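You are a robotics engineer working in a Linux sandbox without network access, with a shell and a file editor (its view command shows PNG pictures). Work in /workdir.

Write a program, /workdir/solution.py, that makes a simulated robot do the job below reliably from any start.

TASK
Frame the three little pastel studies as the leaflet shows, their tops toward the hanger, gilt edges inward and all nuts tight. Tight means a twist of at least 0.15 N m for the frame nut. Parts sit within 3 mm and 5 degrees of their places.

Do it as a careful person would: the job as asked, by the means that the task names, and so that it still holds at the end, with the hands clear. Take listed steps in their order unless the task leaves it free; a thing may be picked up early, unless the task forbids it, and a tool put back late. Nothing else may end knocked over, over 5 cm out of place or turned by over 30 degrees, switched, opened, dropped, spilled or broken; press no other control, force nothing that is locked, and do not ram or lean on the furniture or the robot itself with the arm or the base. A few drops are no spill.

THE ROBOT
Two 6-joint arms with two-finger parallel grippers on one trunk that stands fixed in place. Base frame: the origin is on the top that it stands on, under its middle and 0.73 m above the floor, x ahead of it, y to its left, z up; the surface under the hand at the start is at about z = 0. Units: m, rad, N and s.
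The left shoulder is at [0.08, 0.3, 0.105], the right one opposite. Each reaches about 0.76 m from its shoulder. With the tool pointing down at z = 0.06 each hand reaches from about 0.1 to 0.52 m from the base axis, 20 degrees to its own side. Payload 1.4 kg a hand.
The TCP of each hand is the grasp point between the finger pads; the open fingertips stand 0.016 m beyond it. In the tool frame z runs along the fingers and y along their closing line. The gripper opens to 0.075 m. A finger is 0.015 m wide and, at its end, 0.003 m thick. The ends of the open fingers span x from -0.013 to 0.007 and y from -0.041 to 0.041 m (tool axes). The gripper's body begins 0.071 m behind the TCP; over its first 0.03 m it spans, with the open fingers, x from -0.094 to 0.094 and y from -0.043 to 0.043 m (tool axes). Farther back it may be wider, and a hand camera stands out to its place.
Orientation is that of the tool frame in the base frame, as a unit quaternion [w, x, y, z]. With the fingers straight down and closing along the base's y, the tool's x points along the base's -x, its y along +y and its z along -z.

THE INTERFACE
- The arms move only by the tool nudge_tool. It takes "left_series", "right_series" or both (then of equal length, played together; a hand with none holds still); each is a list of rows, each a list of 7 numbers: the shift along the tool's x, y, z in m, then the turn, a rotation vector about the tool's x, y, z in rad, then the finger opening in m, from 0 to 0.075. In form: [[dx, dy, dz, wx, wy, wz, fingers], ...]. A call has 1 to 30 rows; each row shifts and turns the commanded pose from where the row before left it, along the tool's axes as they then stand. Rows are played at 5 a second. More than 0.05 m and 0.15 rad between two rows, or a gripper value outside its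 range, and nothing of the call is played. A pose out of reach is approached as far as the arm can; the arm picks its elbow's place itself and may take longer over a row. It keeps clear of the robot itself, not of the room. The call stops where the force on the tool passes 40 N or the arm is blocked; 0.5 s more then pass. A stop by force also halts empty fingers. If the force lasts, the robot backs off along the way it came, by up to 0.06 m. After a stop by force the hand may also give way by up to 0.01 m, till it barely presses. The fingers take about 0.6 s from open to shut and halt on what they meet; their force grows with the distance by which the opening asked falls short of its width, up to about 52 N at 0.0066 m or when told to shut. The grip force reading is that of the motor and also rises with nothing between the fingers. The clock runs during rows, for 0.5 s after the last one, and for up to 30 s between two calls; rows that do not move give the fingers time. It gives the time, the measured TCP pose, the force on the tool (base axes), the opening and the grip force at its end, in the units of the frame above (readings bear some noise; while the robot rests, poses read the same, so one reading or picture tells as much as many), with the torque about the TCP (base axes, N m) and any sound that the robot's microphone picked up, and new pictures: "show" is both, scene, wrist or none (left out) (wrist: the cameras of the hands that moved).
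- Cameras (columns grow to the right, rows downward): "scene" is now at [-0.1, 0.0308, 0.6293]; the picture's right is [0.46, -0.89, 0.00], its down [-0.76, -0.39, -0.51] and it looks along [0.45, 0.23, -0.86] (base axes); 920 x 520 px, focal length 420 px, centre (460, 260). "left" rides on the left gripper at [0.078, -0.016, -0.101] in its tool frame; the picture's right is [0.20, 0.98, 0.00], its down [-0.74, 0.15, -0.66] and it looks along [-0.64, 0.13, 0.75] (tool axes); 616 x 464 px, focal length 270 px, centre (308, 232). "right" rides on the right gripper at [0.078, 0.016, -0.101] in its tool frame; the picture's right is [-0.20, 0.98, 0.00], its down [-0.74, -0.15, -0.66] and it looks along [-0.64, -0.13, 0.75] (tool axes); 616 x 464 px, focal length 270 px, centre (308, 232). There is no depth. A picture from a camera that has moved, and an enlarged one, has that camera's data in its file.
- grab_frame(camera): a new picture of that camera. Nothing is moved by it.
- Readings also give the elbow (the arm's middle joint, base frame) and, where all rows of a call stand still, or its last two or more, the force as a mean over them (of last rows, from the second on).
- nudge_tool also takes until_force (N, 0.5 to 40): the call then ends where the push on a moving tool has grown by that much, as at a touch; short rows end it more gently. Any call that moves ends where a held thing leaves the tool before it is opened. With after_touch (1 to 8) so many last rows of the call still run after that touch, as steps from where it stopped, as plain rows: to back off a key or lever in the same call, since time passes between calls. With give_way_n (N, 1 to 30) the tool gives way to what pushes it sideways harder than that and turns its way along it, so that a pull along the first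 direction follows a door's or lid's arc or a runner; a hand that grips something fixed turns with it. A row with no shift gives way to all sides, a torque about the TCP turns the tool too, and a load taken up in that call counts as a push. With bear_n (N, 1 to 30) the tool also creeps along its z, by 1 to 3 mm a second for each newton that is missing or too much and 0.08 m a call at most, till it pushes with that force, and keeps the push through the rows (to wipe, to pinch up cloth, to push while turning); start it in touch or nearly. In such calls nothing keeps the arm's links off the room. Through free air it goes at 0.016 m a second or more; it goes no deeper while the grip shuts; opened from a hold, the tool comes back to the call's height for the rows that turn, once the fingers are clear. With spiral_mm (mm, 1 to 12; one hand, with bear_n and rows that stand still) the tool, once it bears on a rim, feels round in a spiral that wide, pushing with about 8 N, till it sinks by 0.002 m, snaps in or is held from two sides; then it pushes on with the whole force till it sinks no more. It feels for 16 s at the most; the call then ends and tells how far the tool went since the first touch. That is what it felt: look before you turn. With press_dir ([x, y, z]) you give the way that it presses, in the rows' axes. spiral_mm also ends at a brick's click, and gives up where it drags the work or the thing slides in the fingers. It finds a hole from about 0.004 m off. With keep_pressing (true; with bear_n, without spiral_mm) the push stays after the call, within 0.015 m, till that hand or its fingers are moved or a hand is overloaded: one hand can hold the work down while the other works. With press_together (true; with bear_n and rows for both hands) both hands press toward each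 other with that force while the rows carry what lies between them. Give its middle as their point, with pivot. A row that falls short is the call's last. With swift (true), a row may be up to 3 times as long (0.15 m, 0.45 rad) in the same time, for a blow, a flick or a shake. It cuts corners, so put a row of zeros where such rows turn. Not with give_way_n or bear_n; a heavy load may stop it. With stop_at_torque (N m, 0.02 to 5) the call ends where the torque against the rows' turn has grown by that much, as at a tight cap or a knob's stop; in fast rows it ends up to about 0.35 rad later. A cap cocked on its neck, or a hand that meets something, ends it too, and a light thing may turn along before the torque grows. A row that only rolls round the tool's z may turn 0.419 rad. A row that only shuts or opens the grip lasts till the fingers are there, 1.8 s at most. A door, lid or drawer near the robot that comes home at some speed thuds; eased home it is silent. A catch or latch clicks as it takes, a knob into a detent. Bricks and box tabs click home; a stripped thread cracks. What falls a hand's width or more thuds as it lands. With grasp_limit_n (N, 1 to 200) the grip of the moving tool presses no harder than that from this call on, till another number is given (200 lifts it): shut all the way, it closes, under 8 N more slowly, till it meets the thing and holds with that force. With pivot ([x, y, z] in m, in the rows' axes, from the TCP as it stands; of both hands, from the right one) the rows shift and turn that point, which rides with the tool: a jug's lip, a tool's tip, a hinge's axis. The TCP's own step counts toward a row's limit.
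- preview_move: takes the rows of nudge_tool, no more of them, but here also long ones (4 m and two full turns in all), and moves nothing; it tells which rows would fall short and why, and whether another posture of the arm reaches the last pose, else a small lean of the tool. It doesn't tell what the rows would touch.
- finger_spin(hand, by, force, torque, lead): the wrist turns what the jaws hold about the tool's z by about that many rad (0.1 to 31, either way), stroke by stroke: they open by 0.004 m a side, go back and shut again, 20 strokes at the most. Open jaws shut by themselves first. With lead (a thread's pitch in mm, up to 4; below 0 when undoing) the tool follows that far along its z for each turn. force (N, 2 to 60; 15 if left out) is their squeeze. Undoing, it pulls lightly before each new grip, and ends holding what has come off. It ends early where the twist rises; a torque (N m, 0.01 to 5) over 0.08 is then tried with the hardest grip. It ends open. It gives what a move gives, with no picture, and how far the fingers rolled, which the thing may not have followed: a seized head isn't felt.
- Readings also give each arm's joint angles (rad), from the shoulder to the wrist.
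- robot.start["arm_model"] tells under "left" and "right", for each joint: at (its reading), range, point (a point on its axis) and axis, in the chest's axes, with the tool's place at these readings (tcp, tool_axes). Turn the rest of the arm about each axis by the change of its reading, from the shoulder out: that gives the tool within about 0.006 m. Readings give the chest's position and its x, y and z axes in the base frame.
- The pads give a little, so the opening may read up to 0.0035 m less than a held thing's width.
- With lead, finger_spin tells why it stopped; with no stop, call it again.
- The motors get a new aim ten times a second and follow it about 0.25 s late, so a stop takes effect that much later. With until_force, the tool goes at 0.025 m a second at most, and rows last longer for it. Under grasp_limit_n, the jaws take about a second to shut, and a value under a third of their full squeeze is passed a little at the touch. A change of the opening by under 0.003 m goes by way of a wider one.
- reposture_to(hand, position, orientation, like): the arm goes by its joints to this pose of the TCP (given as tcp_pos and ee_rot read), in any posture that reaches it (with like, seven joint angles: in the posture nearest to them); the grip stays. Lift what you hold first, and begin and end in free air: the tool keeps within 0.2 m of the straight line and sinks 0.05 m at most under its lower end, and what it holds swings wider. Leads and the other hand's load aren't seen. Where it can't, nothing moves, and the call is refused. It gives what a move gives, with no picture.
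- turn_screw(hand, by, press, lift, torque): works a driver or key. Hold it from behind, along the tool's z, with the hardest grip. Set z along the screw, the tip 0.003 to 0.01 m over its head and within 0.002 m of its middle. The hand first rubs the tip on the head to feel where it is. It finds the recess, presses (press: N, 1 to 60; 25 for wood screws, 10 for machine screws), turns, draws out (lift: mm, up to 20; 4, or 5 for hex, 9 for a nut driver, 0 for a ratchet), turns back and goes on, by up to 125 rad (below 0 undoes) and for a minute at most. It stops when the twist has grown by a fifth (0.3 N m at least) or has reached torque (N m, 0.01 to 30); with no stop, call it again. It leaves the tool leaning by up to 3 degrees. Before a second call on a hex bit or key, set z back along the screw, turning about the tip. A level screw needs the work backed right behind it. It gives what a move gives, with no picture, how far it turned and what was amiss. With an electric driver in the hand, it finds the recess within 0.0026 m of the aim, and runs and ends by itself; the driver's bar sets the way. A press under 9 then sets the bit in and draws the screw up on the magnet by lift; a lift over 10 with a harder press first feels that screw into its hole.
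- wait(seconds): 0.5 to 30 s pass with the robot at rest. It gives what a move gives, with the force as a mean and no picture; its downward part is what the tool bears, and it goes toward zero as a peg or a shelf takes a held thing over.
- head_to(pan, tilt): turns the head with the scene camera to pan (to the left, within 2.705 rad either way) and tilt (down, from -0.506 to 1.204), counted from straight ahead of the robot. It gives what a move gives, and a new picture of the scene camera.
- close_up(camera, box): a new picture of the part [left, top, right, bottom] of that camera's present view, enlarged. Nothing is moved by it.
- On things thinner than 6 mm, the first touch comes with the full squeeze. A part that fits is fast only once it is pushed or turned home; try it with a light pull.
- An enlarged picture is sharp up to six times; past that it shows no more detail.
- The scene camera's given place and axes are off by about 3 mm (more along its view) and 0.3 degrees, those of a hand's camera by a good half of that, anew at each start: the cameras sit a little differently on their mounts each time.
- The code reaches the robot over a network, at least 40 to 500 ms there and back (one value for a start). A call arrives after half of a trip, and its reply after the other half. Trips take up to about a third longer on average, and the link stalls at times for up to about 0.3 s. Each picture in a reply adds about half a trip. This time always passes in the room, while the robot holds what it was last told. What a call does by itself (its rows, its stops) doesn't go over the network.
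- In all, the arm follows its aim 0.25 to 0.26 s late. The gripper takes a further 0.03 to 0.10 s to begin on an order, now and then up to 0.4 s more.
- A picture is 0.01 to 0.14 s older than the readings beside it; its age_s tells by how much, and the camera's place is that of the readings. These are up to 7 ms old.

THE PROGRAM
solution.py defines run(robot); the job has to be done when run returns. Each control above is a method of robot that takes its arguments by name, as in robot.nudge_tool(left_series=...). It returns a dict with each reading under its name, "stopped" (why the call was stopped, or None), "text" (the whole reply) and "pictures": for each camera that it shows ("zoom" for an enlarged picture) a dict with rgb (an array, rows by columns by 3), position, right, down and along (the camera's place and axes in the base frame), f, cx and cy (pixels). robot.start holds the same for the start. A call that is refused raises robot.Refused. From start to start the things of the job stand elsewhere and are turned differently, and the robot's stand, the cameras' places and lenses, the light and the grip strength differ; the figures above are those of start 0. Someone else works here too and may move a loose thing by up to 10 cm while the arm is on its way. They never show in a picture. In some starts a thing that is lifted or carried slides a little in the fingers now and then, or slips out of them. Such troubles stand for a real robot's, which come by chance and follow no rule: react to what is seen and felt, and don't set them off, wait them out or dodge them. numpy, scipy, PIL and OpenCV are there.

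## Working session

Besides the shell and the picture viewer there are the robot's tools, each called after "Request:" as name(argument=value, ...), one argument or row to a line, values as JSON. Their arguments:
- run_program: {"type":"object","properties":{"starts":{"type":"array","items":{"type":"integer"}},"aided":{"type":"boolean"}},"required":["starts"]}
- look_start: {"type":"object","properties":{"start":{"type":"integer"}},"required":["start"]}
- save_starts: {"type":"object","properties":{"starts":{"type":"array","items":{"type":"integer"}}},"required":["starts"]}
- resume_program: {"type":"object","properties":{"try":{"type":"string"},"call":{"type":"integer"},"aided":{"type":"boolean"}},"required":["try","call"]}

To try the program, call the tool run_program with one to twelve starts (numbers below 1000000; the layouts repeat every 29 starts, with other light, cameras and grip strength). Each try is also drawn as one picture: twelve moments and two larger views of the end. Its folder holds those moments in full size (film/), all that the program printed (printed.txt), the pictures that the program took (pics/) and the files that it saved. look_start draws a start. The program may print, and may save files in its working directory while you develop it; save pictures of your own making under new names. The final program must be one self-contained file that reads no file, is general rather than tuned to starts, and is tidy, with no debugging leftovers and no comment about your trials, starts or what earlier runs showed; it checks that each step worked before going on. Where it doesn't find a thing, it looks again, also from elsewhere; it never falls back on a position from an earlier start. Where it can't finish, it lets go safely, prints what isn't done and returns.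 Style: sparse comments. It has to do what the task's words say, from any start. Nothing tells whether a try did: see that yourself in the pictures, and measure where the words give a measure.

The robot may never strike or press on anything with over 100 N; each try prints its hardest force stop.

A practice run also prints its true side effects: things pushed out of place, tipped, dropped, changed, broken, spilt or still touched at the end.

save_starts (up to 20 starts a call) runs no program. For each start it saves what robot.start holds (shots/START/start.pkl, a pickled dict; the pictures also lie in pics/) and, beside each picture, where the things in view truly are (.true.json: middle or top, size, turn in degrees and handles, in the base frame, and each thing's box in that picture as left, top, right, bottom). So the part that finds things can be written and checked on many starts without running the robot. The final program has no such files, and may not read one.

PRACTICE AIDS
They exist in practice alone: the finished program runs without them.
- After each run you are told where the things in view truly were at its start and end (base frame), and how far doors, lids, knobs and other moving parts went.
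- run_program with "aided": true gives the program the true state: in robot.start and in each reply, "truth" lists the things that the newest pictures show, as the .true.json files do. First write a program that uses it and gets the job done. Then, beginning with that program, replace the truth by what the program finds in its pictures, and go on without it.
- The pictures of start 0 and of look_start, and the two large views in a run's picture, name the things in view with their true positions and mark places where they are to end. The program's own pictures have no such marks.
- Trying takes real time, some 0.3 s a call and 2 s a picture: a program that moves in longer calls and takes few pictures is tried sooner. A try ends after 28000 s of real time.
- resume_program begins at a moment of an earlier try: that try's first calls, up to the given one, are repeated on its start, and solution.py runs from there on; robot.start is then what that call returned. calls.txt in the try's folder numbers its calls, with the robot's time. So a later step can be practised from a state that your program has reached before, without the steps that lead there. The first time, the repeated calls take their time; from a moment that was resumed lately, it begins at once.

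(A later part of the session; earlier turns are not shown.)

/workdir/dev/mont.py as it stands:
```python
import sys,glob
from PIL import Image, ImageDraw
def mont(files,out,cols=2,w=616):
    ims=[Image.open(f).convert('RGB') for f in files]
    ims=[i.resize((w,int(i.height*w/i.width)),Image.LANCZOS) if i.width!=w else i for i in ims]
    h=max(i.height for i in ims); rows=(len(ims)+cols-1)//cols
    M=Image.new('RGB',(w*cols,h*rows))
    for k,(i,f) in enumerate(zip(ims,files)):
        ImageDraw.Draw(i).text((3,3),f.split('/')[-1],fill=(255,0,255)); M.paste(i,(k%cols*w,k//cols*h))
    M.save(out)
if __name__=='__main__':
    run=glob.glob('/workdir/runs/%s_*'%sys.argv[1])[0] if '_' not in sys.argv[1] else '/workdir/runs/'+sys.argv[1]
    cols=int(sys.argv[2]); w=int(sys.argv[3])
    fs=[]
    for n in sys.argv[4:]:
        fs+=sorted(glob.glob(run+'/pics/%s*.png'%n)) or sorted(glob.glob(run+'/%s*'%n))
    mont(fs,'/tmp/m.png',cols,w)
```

```bash
cd /workdir; cut -c1-260 runs/012_start0/log.txt; echo; grep -v '^ fit\|^      ' runs/012_start6/log.txt | cut -c1-260; cat runs/012_start0/printed.txt | tail
```

```text
 fit#5 first_survey reach 5 bbac:0.95/609 lspa:1.00/155 lspa:1.00/151 lmou:0.98/392 lmou:0.97/478 smou:0.90/157 smou:0.89/146 sspa:1.00/73 sspa:1.00/70 hhil:0.91/118 bbir:0.94/151 ppea:0.91/108 ggla:1.00/94 nnut:0.95/50 nnut:0.93/54 nnut:0.81/46 nnut:0.80/24
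 fit#5 first_survey reach 12 llea:1.00/35
      leaflet moved [0.1 -0.0 0.0 | 0.00 -0.00 -0.06] sd [0.7 0.4 0.0 | 0.00 0.00 0.13] [447.4 -4.3 11.0 | yaw 0.67 lean 0.00]
 fit#5 look reach 25 bbac:0.92/147 lspa:1.00/21 lspa:1.00/16 lmou:1.00/28 hhil:1.00/67 bbir:0.94/49 ppea:0.91/61 ggla:0.70/10 nnut:1.00/22
      hand moved [5.0 -4.1 1.3 | 1.70 -0.40 -3.47] sd [0.1 0.2 0.2 | 0.06 0.07 0.04] [402.8 292.6 113.6 | yaw -135.24 lean 178.42]
 fit#7 look reach 8 bbac:0.91/152 lspa:1.00/11 lmou:0.91/55 lmou:0.98/204 hhil:0.91/60 bbir:0.94/40 ppea:0.90/36 ggla:0.67/9 nnut:0.73/26 nnut:0.79/34
      hand moved [-0.2 0.6 0.6 | 0.21 0.16 -0.01] sd [0.1 0.2 0.2 | 0.09 0.06 0.03] [350.7 229.9 125.1 | yaw -93.68 lean 179.46]
 fit#9 look reach 10 bbac:0.87/154 lspa:1.00/17 lmou:0.84/98 lmou:0.99/165 smou:0.97/120 smou:0.87/99 sspa:1.00/33 hhil:1.00/67 bbir:0.99/46 ppea:0.98/67 ggla:0.80/14 nnut:0.90/32 nnut:0.66/13
      hand moved [-2.2 1.1 -0.5 | -0.12 -0.04 0.29] sd [0.1 0.1 0.1 | 0.06 0.03 0.02] [319.3 237.1 123.1 | yaw -6.29 lean 179.69]
 fit#11 look reach 7 bbac:0.92/166 lspa:0.95/41 lspa:0.92/27 bbir:0.94/69 ppea:0.92/74 ggla:0.71/28 nnut:0.71/11 nnut:0.51/9
      hand moved [-1.6 0.8 -0.3 | -0.04 0.17 -0.10] sd [0.2 0.2 0.2 | 0.07 0.07 0.05] [492.6 191.2 124.3 | yaw -0.62 lean 155.36]
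 fit#13 look reach 6 bbac:0.91/144 lspa:1.00/36 lspa:1.00/43 lmou:0.96/134 lmou:1.00/129 smou:0.78/153 smou:0.79/95 hhil:0.96/50 bbir:0.94/34 ppea:0.86/37 nnut:0.88/16
      hand moved [-0.4 -1.0 -0.5 | 0.47 -0.28 -0.08] sd [0.1 0.2 0.1 | 0.08 0.03 0.03] [400.7 215.5 122.7 | yaw 98.16 lean 179.01]
CHECKPOINT 13 warm t=0 pics 8
PLAN pear 0.0 [0.0 0.0 21.5 | yaw 0.00 lean 180.00] [429.8 153.1 21.7 | yaw 0.43 lean 4.72]
 fit#15 look reach 6 bbac:0.80/73 lspa:1.00/57 lspa:1.00/41 lmou:0.69/80 lmou:0.76/85 sspa:1.00/22 hhil:0.96/58 bbir:0.99/53 ppea:0.96/63 ggla:0.71/8 nnut:0.68/36 nnut:0.69/18 nnut:0.65/18
      hand moved [-1.3 -0.2 -1.2 | -0.40 -0.10 0.15] sd [0.1 0.1 0.1 | 0.05 0.03 0.03] [466.2 294.1 63.3 | yaw -18.50 lean 179.55]
      pear moved [-0.1 0.1 0.0 | -0.00 -0.00 0.02] sd [0.2 0.1 0.0 | 0.00 0.00 0.30] [468.0 295.2 9.0 | yaw 0.80 lean 0.00]
grip pear 0.0509 [0.4 -0.4 -0.0 | 0.08 -0.02 -0.13]
 fit#23 look reach 6 bbac:0.86/308 lmou:0.69/116 lmou:0.82/230 hhil:0.92/35 ppea:0.95/82 ggla:0.72/11
      hand moved [1.0 0.6 0.2 | 0.45 -0.06 0.06] sd [0.1 0.1 0.1 | 0.07 0.04 0.05] [430.3 154.0 52.7 | yaw 40.36 lean 176.29]
      back moved [0.2 0.1 -0.0 | -0.00 -0.00 0.06] sd [0.1 0.1 0.0 | 0.00 0.00 0.06] [504.1 153.7 9.0 | yaw 0.48 lean 0.00]
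      pear moved [0.5 0.1 -1.2 | -0.23 1.53 -0.20] sd [0.2 0.1 0.2 | 0.29 0.57 0.25] [431.8 153.8 30.1 | yaw 0.31 lean 2.61]
over pear [[-0.3, 2.8, 2.9], [-0.1, 2.8, 3.9], [-0.2, 2.6, 1.0], [-0.0, 2.6, 1.9]]
 fit#31 look reach 6 bbac:0.86/300 lmou:0.69/105 lmou:0.83/225 hhil:0.93/34 ppea:0.94/78 ggla:0.75/10
      hand moved [-0.5 -0.4 0.2 | -0.05 -0.05 -0.03] sd [0.1 0.1 0.1 | 0.07 0.04 0.05] [429.3 151.6 50.2 | yaw 44.97 lean 173.97]
      back moved [0.0 0.0 -0.0 | -0.00 -0.00 0.01] sd [0.1 0.1 0.0 | 0.00 0.00 0.05] [504.1 153.7 9.0 | yaw 0.50 lean 0.00]
      pear moved [0.0 -0.0 -0.0 | -0.01 0.05 0.04] sd [0.2 0.1 0.2 | 0.29 0.54 0.25] [431.7 151.2 27.7 | yaw 0.60 lean 4.78]
over pear [[-0.2, -0.0, 0.2], [-0.3, -0.0, -0.0], [-0.2, 0.1, 0.1], [-0.3, 0.1, -0.1]]
down [2.1 -2.4 2.9 | 0.10 -0.36 0.03] [-1.7  0.9  0.8]
slid [-0.3 0.3 0.0 | 0.16 -0.26 0.14] [ 3.6 -0.6  0.7]
 fit#37 look reach 6 bbac:0.87/348 lmou:0.73/136 lmou:0.96/229 hhil:0.91/43 bbir:0.58/13 ppea:0.86/97 ggla:0.71/10
      hand moved [0.2 0.7 -0.4 | -0.06 0.07 0.15] sd [0.1 0.1 0.1 | 0.08 0.04 0.05] [423.5 155.6 73.8 | yaw 50.70 lean 173.91]
      back moved [-0.1 -0.1 -0.0 | -0.00 -0.00 -0.04] sd [0.1 0.1 0.0 | 0.00 0.00 0.05] [504.0 153.6 9.0 | yaw 0.46 lean 0.00]
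      pear moved [-0.6 0.5 -0.8 | -0.06 1.16 -0.09] sd [0.2 0.2 0.3 | 0.40 0.56 0.29] [429.4 153.5 17.2 | yaw 0.37 lean 1.17]
SEATED? pear [-0.6 0.5 -0.8 | -0.05 1.17 -0.09] 0.8604596577985321
  truth [('frame back', [0.501, 0.146, 0.039], -179.0, 0), ('e hill study', [0.386, 0.298, 0.017], -179.0, 0), (' birch study', [0.542, 0.3, 0.017], -179.0, 0), ('e pear study', [0.427, 0.157, 0.026], -179.0, 0)]
CHECKPOINT 37 pear t=0 pics 15
PLAN birch 0.7064018455204375 [-0.5 0.0 22.1 | yaw -90.00 lean 177.00] [504.2 153.7 21.7 | yaw 0.46 lean 4.72]
 fit#39 look reach 6 bbac:0.75/47 lspa:1.00/58 lspa:1.00/51 hhil:0.89/66 bbir:0.90/62 nnut:0.61/16
      hand moved [-1.0 -0.5 0.1 | -0.42 0.16 -0.14] sd [0.2 0.1 0.2 | 0.21 0.08 0.05] [543.1 294.4 63.7 | yaw -90.02 lean 176.57]
      birch moved [-0.4 -0.1 0.0 | 0.00 0.00 -0.11] sd [0.2 0.1 0.0 | 0.00 0.00 0.29] [545.6 296.0 9.0 | yaw 0.35 lean 0.00]
grip birch 0.0511 [0.5 -0.4 1.0 | -0.09 -0.15 0.07]
 fit#47 look reach 6 bbac:0.93/350 lspa:1.00/22 lspa:1.00/23 lmou:0.63/109 lmou:0.74/138 smou:0.58/98 smou:0.63/44 hhil:1.00/25 bbir:0.98/96 ppea:0.95/100
      hand moved [2.2 1.1 0.1 | 0.52 -0.37 -0.00] sd [0.1 0.1 0.1 | 0.05 0.02 0.04] [505.4 154.4 53.4 | yaw -43.23 lean 175.63]
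      back moved [0.1 -0.0 -0.0 | 0.00 -0.00 -0.09] sd [0.1 0.0 0.0 | 0.00 0.00 0.03] [504.2 153.5 9.0 | yaw 0.36 lean 0.00]
      birch moved [-0.7 0.2 0.5 | -0.59 3.17 -0.38] sd [0.2 0.1 0.2 | 0.25 0.36 0.23] [502.9 154.3 30.8 | yaw 0.25 lean 7.52]
over birch [[0.7, 2.7, 4.4], [0.8, 2.8, 4.8], [0.4, 2.6, 1.5], [0.5, 2.6, 1.9]]
 fit#52 look reach 6 bbac:0.93/343 lspa:1.00/23 lspa:1.00/24 lmou:0.65/101 lmou:0.72/131 smou:0.61/90 smou:0.66/36 hhil:0.99/26 bbir:0.99/94 ppea:0.95/98
      hand moved [-1.2 1.1 -0.1 | -0.03 0.42 0.17] sd [0.1 0.1 0.1 | 0.05 0.02 0.04] [502.1 152.9 50.1 | yaw 18.68 lean 177.56]
      back moved [0.0 0.0 -0.0 | 0.00 0.00 0.00] sd [0.1 0.0 0.0 | 0.00 0.00 0.03] [504.2 153.6 9.0 | yaw 0.37 lean 0.00]
      birch moved [0.0 0.0 -0.0 | 0.03 0.05 0.10] sd [0.2 0.1 0.2 | 0.25 0.36 0.23] [500.6 152.7 27.4 | yaw 0.55 lean 5.24]
over birch [[-1.6, 1.0, 0.0], [-1.8, 1.0, 0.1], [-1.6, 1.1, -0.6], [-1.9, 1.1, -0.4]]
 fit#58 look reach 6 bbac:0.94/338 lspa:1.00/25 lspa:1.00/25 lmou:0.67/96 lmou:0.74/126 smou:0.61/85 smou:0.74/32 hhil:1.00/25 bbir:0.98/94 ppea:0.96/99
      hand moved [0.3 0.3 -0.4 | 0.01 -0.18 0.05] sd [0.1 0.1 0.1 | 0.05 0.02 0.04] [504.4 151.7 50.6 | yaw 65.47 lean 177.98]
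      back moved [-0.0 -0.0 -0.0 | 0.00 -0.00 -0.00] sd [0.1 0.0 0.0 | 0.00 0.00 0.03] [504.2 153.6 9.0 | yaw 0.36 lean 0.00]
      birch moved [-0.0 0.0 0.0 | 0.09 -0.15 -0.05] sd [0.2 0.1 0.2 | 0.25 0.36 0.23] [503.3 151.6 27.9 | yaw 0.29 lean 4.20]
over birch [[0.9, 0.0, -0.1], [1.0, 0.0, 0.1], [0.9, -0.0, 0.3], [1.0, -0.0, 0.6]]
down [-1.5 -1.0 1.2 | 0.04 -0.35 0.16] [-12.2   1.9  -2.5]
slid [3.2 0.7 2.6 | -0.05 -0.81 0.16] [-3.7 -0.3 -0.7]
 fit#64 look reach 6 bbac:0.97/441 lspa:1.00/30 lspa:1.00/26 lmou:0.77/111 lmou:0.86/246 smou:0.61/94 smou:0.63/41 hhil:0.96/45 bbir:0.97/135 ppea:0.93/101 nnut:0.72/27
      hand moved [-0.5 -1.8 0.1 | 0.12 0.21 -0.27] sd [0.1 0.1 0.1 | 0.06 0.03 0.04] [509.2 152.6 79.3 | yaw 108.61 lean 177.73]
      back moved [0.0 -0.0 -0.0 | 0.00 -0.00 0.01] sd [0.1 0.1 0.0 | 0.00 0.00 0.03] [504.2 153.5 9.0 | yaw 0.38 lean 0.00]
      birch moved [2.5 -0.4 1.0 | -0.76 -3.10 -0.65] sd [0.2 0.1 0.2 | 0.35 0.44 0.22] [506.7 153.1 19.0 | yaw -0.27 lean 3.19]
SEATED? birch [2.5 -0.4 1.0 | -0.78 -3.09 -0.65] 0.9744065774870664
  truth [('frame back', [0.501, 0.146, 0.039], -179.0, 0), ('e hill study', [0.386, 0.298, 0.017], -179.0, 0), (' birch study', [0.504, 0.158, 0.027], 180.0, 3), ('e pear study', [0.427, 0.157, 0.026], -179.0, 0)]
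CHECKPOINT 64 birch t=0 pics 24
PLAN hill 0.4001074739361185 [0.0 0.0 21.5 | yaw 0.00 lean 180.00] [577.4 154.2 25.2 | yaw 0.38 lean 12.26]
 fit#66 look reach 6 bbac:0.60/34 lmou:0.90/83 lmou:0.88/85 smou:0.76/76 smou:0.73/23 hhil:0.92/63 nnut:0.72/25
      hand moved [-0.5 -0.3 -0.4 | 0.17 0.18 -0.02] sd [0.2 0.1 0.4 | 0.13 0.11 0.05] [391.6 293.0 61.6 | yaw -32.60 lean 179.20]
      hill moved [-0.0 -0.2 0.0 | 0.00 0.00 -0.16] sd [0.2 0.2 0.0 | 0.00 0.00 0.28] [390.0 294.7 9.0 | yaw 0.39 lean 0.00]
grip hill 0.0509 [0.0 -0.2 -0.2 | -0.02 0.05 -0.11]
 fit#74 look reach 6 bbac:0.92/267 lspa:0.94/59 lspa:1.00/47 lmou:0.74/38 hhil:0.92/90 bbir:0.93/124 ppea:0.85/47 ggla:1.00/32 nnut:0.49/17 nnut:0.44/17 nnut:0.74/23 nnut:0.72/24
      hand moved [-0.7 1.3 -0.5 | -0.09 0.27 0.07] sd [0.1 0.1 0.1 | 0.06 0.03 0.04] [572.5 154.5 60.9 | yaw -115.12 lean 168.20]
      back moved [-0.1 0.1 0.0 | 0.00 0.00 -0.02] sd [0.1 0.1 0.0 | 0.00 0.00 0.04] [504.1 153.6 9.0 | yaw 0.36 lean 0.00]
      hill moved [-0.5 0.7 -0.4 | 0.23 0.45 -0.03] sd [0.2 0.1 0.2 | 0.27 0.47 0.27] [576.3 154.4 39.6 | yaw 0.08 lean 11.31]
over hill [[-3.3, 2.3, 8.7], [-2.9, 2.3, 8.9], [-3.1, 2.0, 7.9], [-2.7, 2.0, 8.1]]
 fit#79 look reach 6 bbac:0.91/279 lspa:0.99/54 lspa:1.00/45 lmou:0.77/30 hhil:0.90/89 bbir:0.92/121 ppea:0.78/47 ggla:0.99/32 nnut:0.52/19 nnut:0.50/13 nnut:0.75/23 nnut:0.68/24
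      hand moved [0.4 0.3 0.2 | 0.02 -0.10 -0.02] sd [0.1 0.1 0.1 | 0.05 0.03 0.04] [575.7 152.5 53.1 | yaw -114.73 lean 167.25]
      back moved [0.1 0.0 0.0 | -0.00 0.00 0.02] sd [0.1 0.1 0.0 | 0.00 0.00 0.04] [504.2 153.7 9.0 | yaw 0.38 lean 0.00]
      hill moved [-0.1 0.0 0.0 | 0.05 0.03 0.09] sd [0.2 0.1 0.2 | 0.28 0.45 0.28] [579.8 152.4 31.9 | yaw 0.54 lean 12.23]
over hill [[0.5, -0.0, 0.7], [0.3, -0.0, 0.7], [0.5, 0.1, 0.7], [0.3, 0.1, 0.7]]
down [3.2 -2.4 0.6 | -0.04 -0.26 0.16] [14.5 -1.9  1.9]
slid [1.2 0.2 0.5 | -0.12 -0.59 0.16] [ 4.3 -1.7  0.7]
slid [0.9 1.0 0.6 | -0.15 -0.88 0.16] [ 3.8 -0.9  1.1]
slid [0.7 2.0 0.7 | -0.16 -1.11 0.16] [ 5.9 -1.4  1. ]
 fit#87 look reach 6 bbac:0.95/403 lspa:0.98/69 lspa:1.00/70 lmou:0.91/147 hhil:0.94/119 bbir:0.93/120 ppea:0.93/105 ggla:1.00/29 nnut:0.41/19 nnut:0.80/22 nnut:0.74/22
      hand moved [-0.7 -1.5 -0.9 | -0.01 0.15 -0.08] sd [0.1 0.1 0.1 | 0.06 0.03 0.03] [565.7 156.5 75.2 | yaw -114.47 lean 165.84]
      back moved [-0.1 -0.1 0.0 | 0.00 0.00 0.03] sd [0.1 0.0 0.0 | 0.00 0.00 0.03] [504.1 153.5 9.0 | yaw 0.41 lean 0.00]
      hill moved [-0.9 -0.3 -0.1 | -0.09 0.27 -0.07] sd [0.2 0.2 0.2 | 0.36 0.43 0.26] [577.2 153.8 17.9 | yaw 0.34 lean 0.28]
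SEATED? hill [-0.9 -0.3 -0.1 | -0.08 0.27 -0.07] 0.9425340734584704
  truth [('frame back', [0.501, 0.146, 0.039], -179.0, 0), ('e hill study', [0.575, 0.159, 0.026], -179.0, 0), (' birch study', [0.504, 0.158, 0.027], 180.0, 3), ('e pear study', [0.427, 0.158, 0.026], -179.0, 0)]
CHECKPOINT 87 hill t=0 pics 31
real 179.8535816669464

CHECKPOINT 13 warm t=0 pics 8
PLAN pear 0.0 [0.0 0.0 21.5 | yaw 0.00 lean 180.00] [446.5 157.1 21.7 | yaw -2.20 lean 4.72]
grip pear 0.0508 [-0.9 0.6 0.1 | -0.21 0.30 0.05]
over pear [[-1.7, 2.0, 7.0], [-1.4, 2.0, 7.8], [-1.7, 1.9, 7.2], [-1.4, 1.9, 7.9]]
over pear [[0.3, -0.4, -1.1], [0.6, -0.4, -1.2], [0.3, -0.6, -0.9], [0.6, -0.6, -0.9]]
down [-2.6 -1.9 -0.2 | -0.16 -0.01 -0.04] [ 2.2 -1.1  1.1]
slid [1.6 1.8 2.1 | -0.32 -0.25 -0.04] [-9.3  2.8 -1. ]
SEATED? pear [0.3 0.5 -0.4 | -0.45 1.35 0.56] 0.9134606834693519
  truth [('frame back', [0.519, 0.138, 0.039], 178.0, 0), ('e hill study', [0.412, 0.295, 0.017], 178.0, 0), (' birch study', [0.568, 0.289, 0.017], 178.0, 0), ('e pear study', [0.445, 0.153, 0.026], 178.0, 0)]
CHECKPOINT 38 pear t=0 pics 15
PLAN birch 0.485394974066318 [-0.5 0.0 22.1 | yaw 90.00 lean 177.00] [520.5 154.3 21.7 | yaw -2.25 lean 4.72]
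grip birch 0.0512 [-0.4 0.6 -0.9 | 0.19 0.04 -0.12]
over birch [[-2.8, 3.0, 4.9], [-2.4, 3.0, 6.0], [-2.7, 2.6, 1.0], [-2.3, 2.6, 2.1]]
over birch [[0.3, -0.1, -0.9], [0.3, -0.1, -0.6], [0.3, -0.1, -1.0], [0.3, -0.1, -0.6]]
down [2.4 -1.5 0.1 | 0.23 0.02 0.15] [ 5.4 -2.7  1.7]
slid [-0.0 1.0 0.8 | -0.16 -0.56 0.36] [ 7.6 -4.   1.2]
slid [-0.1 2.0 0.6 | -0.16 -0.62 0.20] [ 4.  -2.8  0.2]
slid [-0.5 2.1 1.5 | -0.34 -0.98 0.31] [ 1.7 -1.  -2.3]
SEATED? birch [-0.8 0.7 0.1 | -0.27 -0.22 0.17] 0.894385061971304
  truth [('frame back', [0.519, 0.138, 0.039], 178.0, 0), ('e hill study', [0.412, 0.295, 0.017], 178.0, 0), (' birch study', [0.518, 0.15, 0.026], 178.0, 0), ('e pear study', [0.445, 0.153, 0.026], 178.0, 0)]
CHECKPOINT 64 birch t=0 pics 22
PLAN hill 0.4 [0.0 0.0 21.5 | yaw 0.00 lean 180.00] [593.8 151.6 25.2 | yaw -2.18 lean 12.27]
grip hill 0.0508 [0.2 -0.2 -0.1 | -0.06 -0.01 -0.06]
over hill [[-4.5, 4.7, 5.4], [-4.1, 4.7, 6.0], [-4.3, 4.3, 4.6], [-3.9, 4.3, 5.2]]
over hill [[0.5, 0.8, 1.0], [0.5, 0.8, 1.0], [0.5, 0.8, 1.0], [0.5, 0.8, 1.0]]
down [2.8 -2.2 -0.4 | -0.11 -0.39 -0.01] [ 5.7 -0.5  3.1]
slid [2.2 0.2 -0.1 | -0.19 -0.85 0.05] [ 4.2 -1.5  1.7]
slid [1.3 0.8 0.2 | -0.24 -1.13 0.17] [ 4.9 -1.7  2.4]
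slid [-0.3 1.8 -0.3 | -0.37 -1.16 0.25] [-1.8 -0.1 -0.3]
SEATED? hill [-0.8 -0.6 0.2 | 0.08 0.29 -0.24] 0.8868764143907195
  truth [('frame back', [0.519, 0.138, 0.039], 178.0, 0), ('e hill study', [0.593, 0.146, 0.026], 178.0, 0), (' birch study', [0.518, 0.15, 0.026], 178.0, 0), ('e pear study', [0.445, 0.153, 0.026], 178.0, 0)]
CHECKPOINT 87 hill t=0 pics 29
real 161.89422225952148
```

View /workdir/runs/012_start0/film.png

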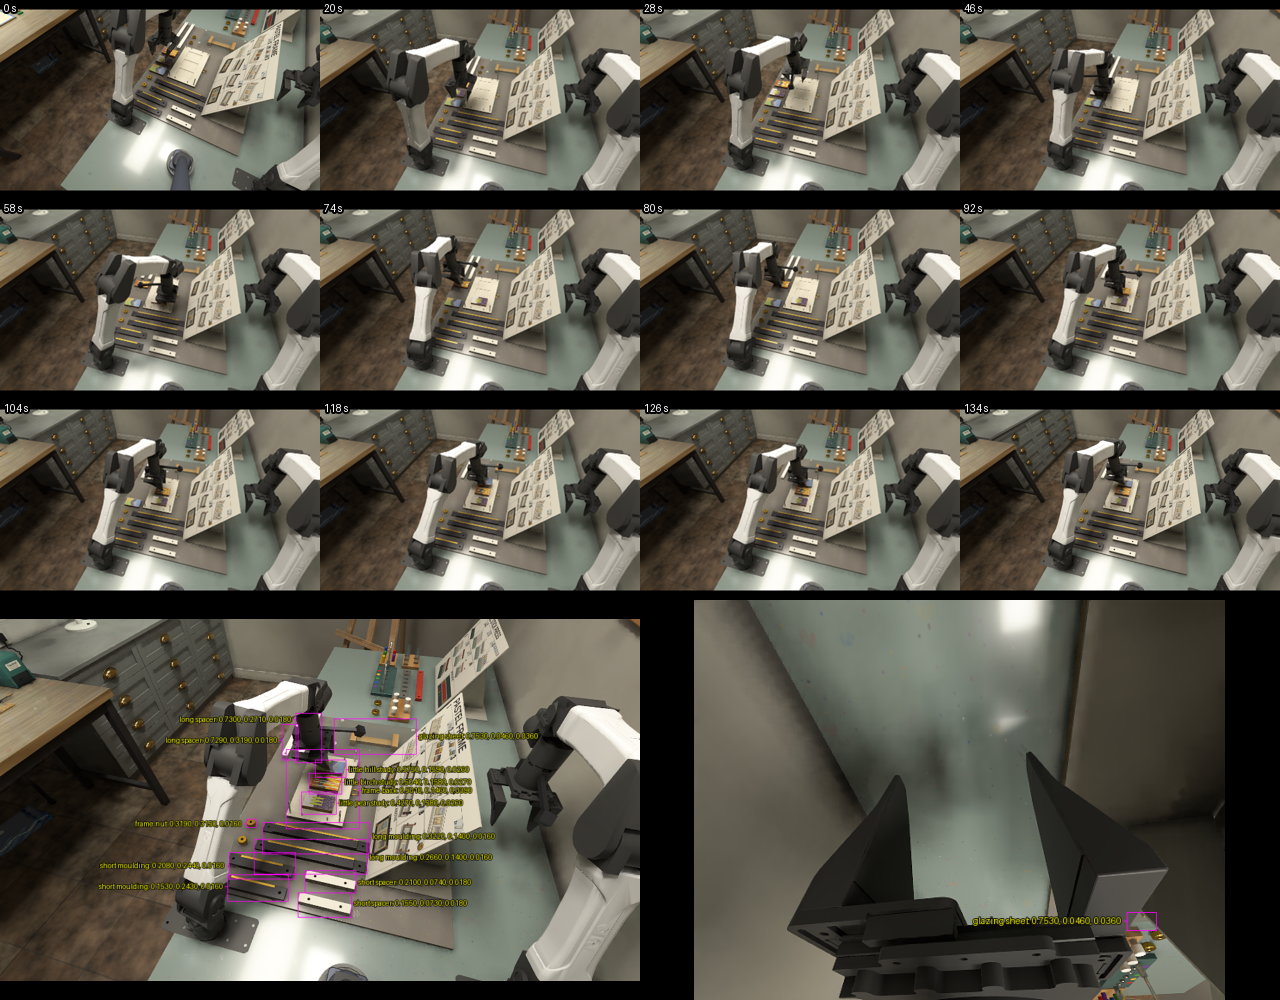

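```bash
cd /workdir; cat dev/t_glz.py; ls runs/012_start0/pics | head -80; cat runs/012_start0/calls.txt | sed -n 20,45p
```

```text
from lib import *
st=pickle.load(open('/workdir/shots/0/start.pkl','rb')); ch=Chain(st)
t=json.load(open('/workdir/shots/0/pics/000_scene.true.json'))['things']; B=truth_bodies(t)
for b in B: b.pose[:3,:3]=about_z(round(yaw_of(b.pose)/(np.pi/2))*np.pi/2)
back=B[0]; G=[b for b in B if b.shape is GLAZING][0]
leaf=Body(LEAFLET,back.pose@flat(-0.056,-0.157,0))
keep=[b for b in B if b.shape in (LONG_MOULDING,SHORT_MOULDING,NUT)]+[leaf]
print([len(x) for x in hand_skin(20)])
def framed(F): return [Body(BACK,F)]+[Body(LONG_SPACER,F@flat(0,y,0.012)) for y in both(0.068)]+[Body(SHORT_SPACER,F@flat(x,0,0.012,np.pi/2)) for x in both(0.125)]
Gp=flat(*G.pose[:3,3],np.pi/2)   # near long edge is +y
def grasp(u,psi,flip):
    z=np.array([np.sin(psi),-np.cos(psi),0]); y=UP*flip
    return frame(np.c_[np.cross(y,z),y,z],[u,0.078-0.008,0.0015])
def tilt(M,t):
    ax=unit(np.cross(UP,M[:3,2])); return moved(M,np.r_[0,0,0,ax*t])
gs=[(u,psi,f) for u in np.arange(-0.06,0.091,0.03) for psi in np.arange(-40,41,10)*DEG for f in both(1)]
ts=np.arange(15,46,5)*DEG
picks=np.array([[tilt(Gp@grasp(*g),t) for t in ts] for g in gs])
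q,s=ch.joints(picks); okp=(ch.room(q)>5*DEG)&(s>0.01)
base=Relief(keep,ch.foot)
okp&=base.hand(picks,0.014)[1]>0.004
print('pick ok',[(round(g[0],2),round(g[1]/DEG),g[2],int(ts[o.argmax()]/DEG+.5)) for g,o in zip(gs,okp) if o.any()])
res=[]
for yaw in range(0,121,15):
  for x in np.arange(0.42,0.58,0.02):
    for y in np.arange(0.12,0.27,0.03):
        F=flat(x,y,MAT,yaw*DEG)
        if base.above(carry(F,part_skin(BACK)))<-1e-3: continue
        if carry(F,BACK.corners)[:,1].max()>0.35: continue
        places=np.array([F@flat(0,0,0.056)@frame(spin(0,6*DEG))@grasp(*g) for g in gs])
        q,s=ch.joints(places); ok=(ch.room(q)>6*DEG)&(s>0.01)&okp.any(1)
        if not ok.any(): continue
        R=Relief(keep+framed(F),ch.foot)
        best=None
        for i in np.flatnonzero(ok):
            if R.hand(places[i],0.014)[1]<0.002: continue
            o=okp[i]&(R.hand(picks[i],0.014)[1]>0.004)
            if o.any():
                c=(int(ts[o.argmax()]/DEG+.5),abs(gs[i][0]),round(gs[i][0],2),round(gs[i][1]/DEG),gs[i][2],round(ch.room(q[i])/DEG))
                if best is None or c<best: best=c
        if best: print(yaw,round(x,2),round(y,2),best[:1]+best[2:])
000_left.json
000_left.png
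000_right.json
000_right.png
000_scene.json
000_scene.png
002_scene.json
002_scene.png
003_zoom.json
003_zoom.png
004_zoom.json
004_zoom.png
005_zoom.json
005_zoom.png
008_left.json
008_left.png
010_left.json
010_left.png
013_left.json
013_left.png
015_left.json
015_left.png
018_left.json
018_left.png
026_left.json
026_left.png
027_zoom.json
027_zoom.png
036_left.json
036_left.png
037_zoom.json
037_zoom.png
043_left.json
043_left.png
044_zoom.json
044_zoom.png
047_left.json
047_left.png
055_left.json
055_left.png
056_zoom.json
056_zoom.png
061_left.json
061_left.png
062_zoom.json
062_zoom.png
068_left.json
068_left.png
069_zoom.json
069_zoom.png
075_left.json
075_left.png
076_zoom.json
076_zoom.png
079_left.json
079_left.png
088_left.json
088_left.png
089_zoom.json
089_zoom.png
093_left.json
093_left.png
094_zoom.json
094_zoom.png
103_left.json
103_left.png
104_zoom.json
104_zoom.png
20 47.4 s nudge_tool
21 50.0 s nudge_tool
22 50.4 s grab_frame
23 51.0 s close_up
24 52.5 s nudge_tool
25 53.7 s nudge_tool
26 54.8 s nudge_tool
27 55.9 s nudge_tool
28 57.0 s nudge_tool
29 58.1 s nudge_tool
30 58.5 s grab_frame
31 59.1 s close_up
32 61.3 s nudge_tool
33 62.9 s nudge_tool
34 64.2 s nudge_tool
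35 65.7 s nudge_tool
36 66.1 s grab_frame
37 66.8 s close_up
38 73.6 s nudge_tool
39 73.9 s grab_frame
40 75.9 s nudge_tool
41 77.0 s nudge_tool
42 78.1 s nudge_tool
43 79.9 s nudge_tool
44 81.2 s nudge_tool
45 84.2 s nudge_tool
```

```bash
cd /workdir; python3 dev/mont.py 012_start0 2 800 f058 f087
```

```text
(no output)
```

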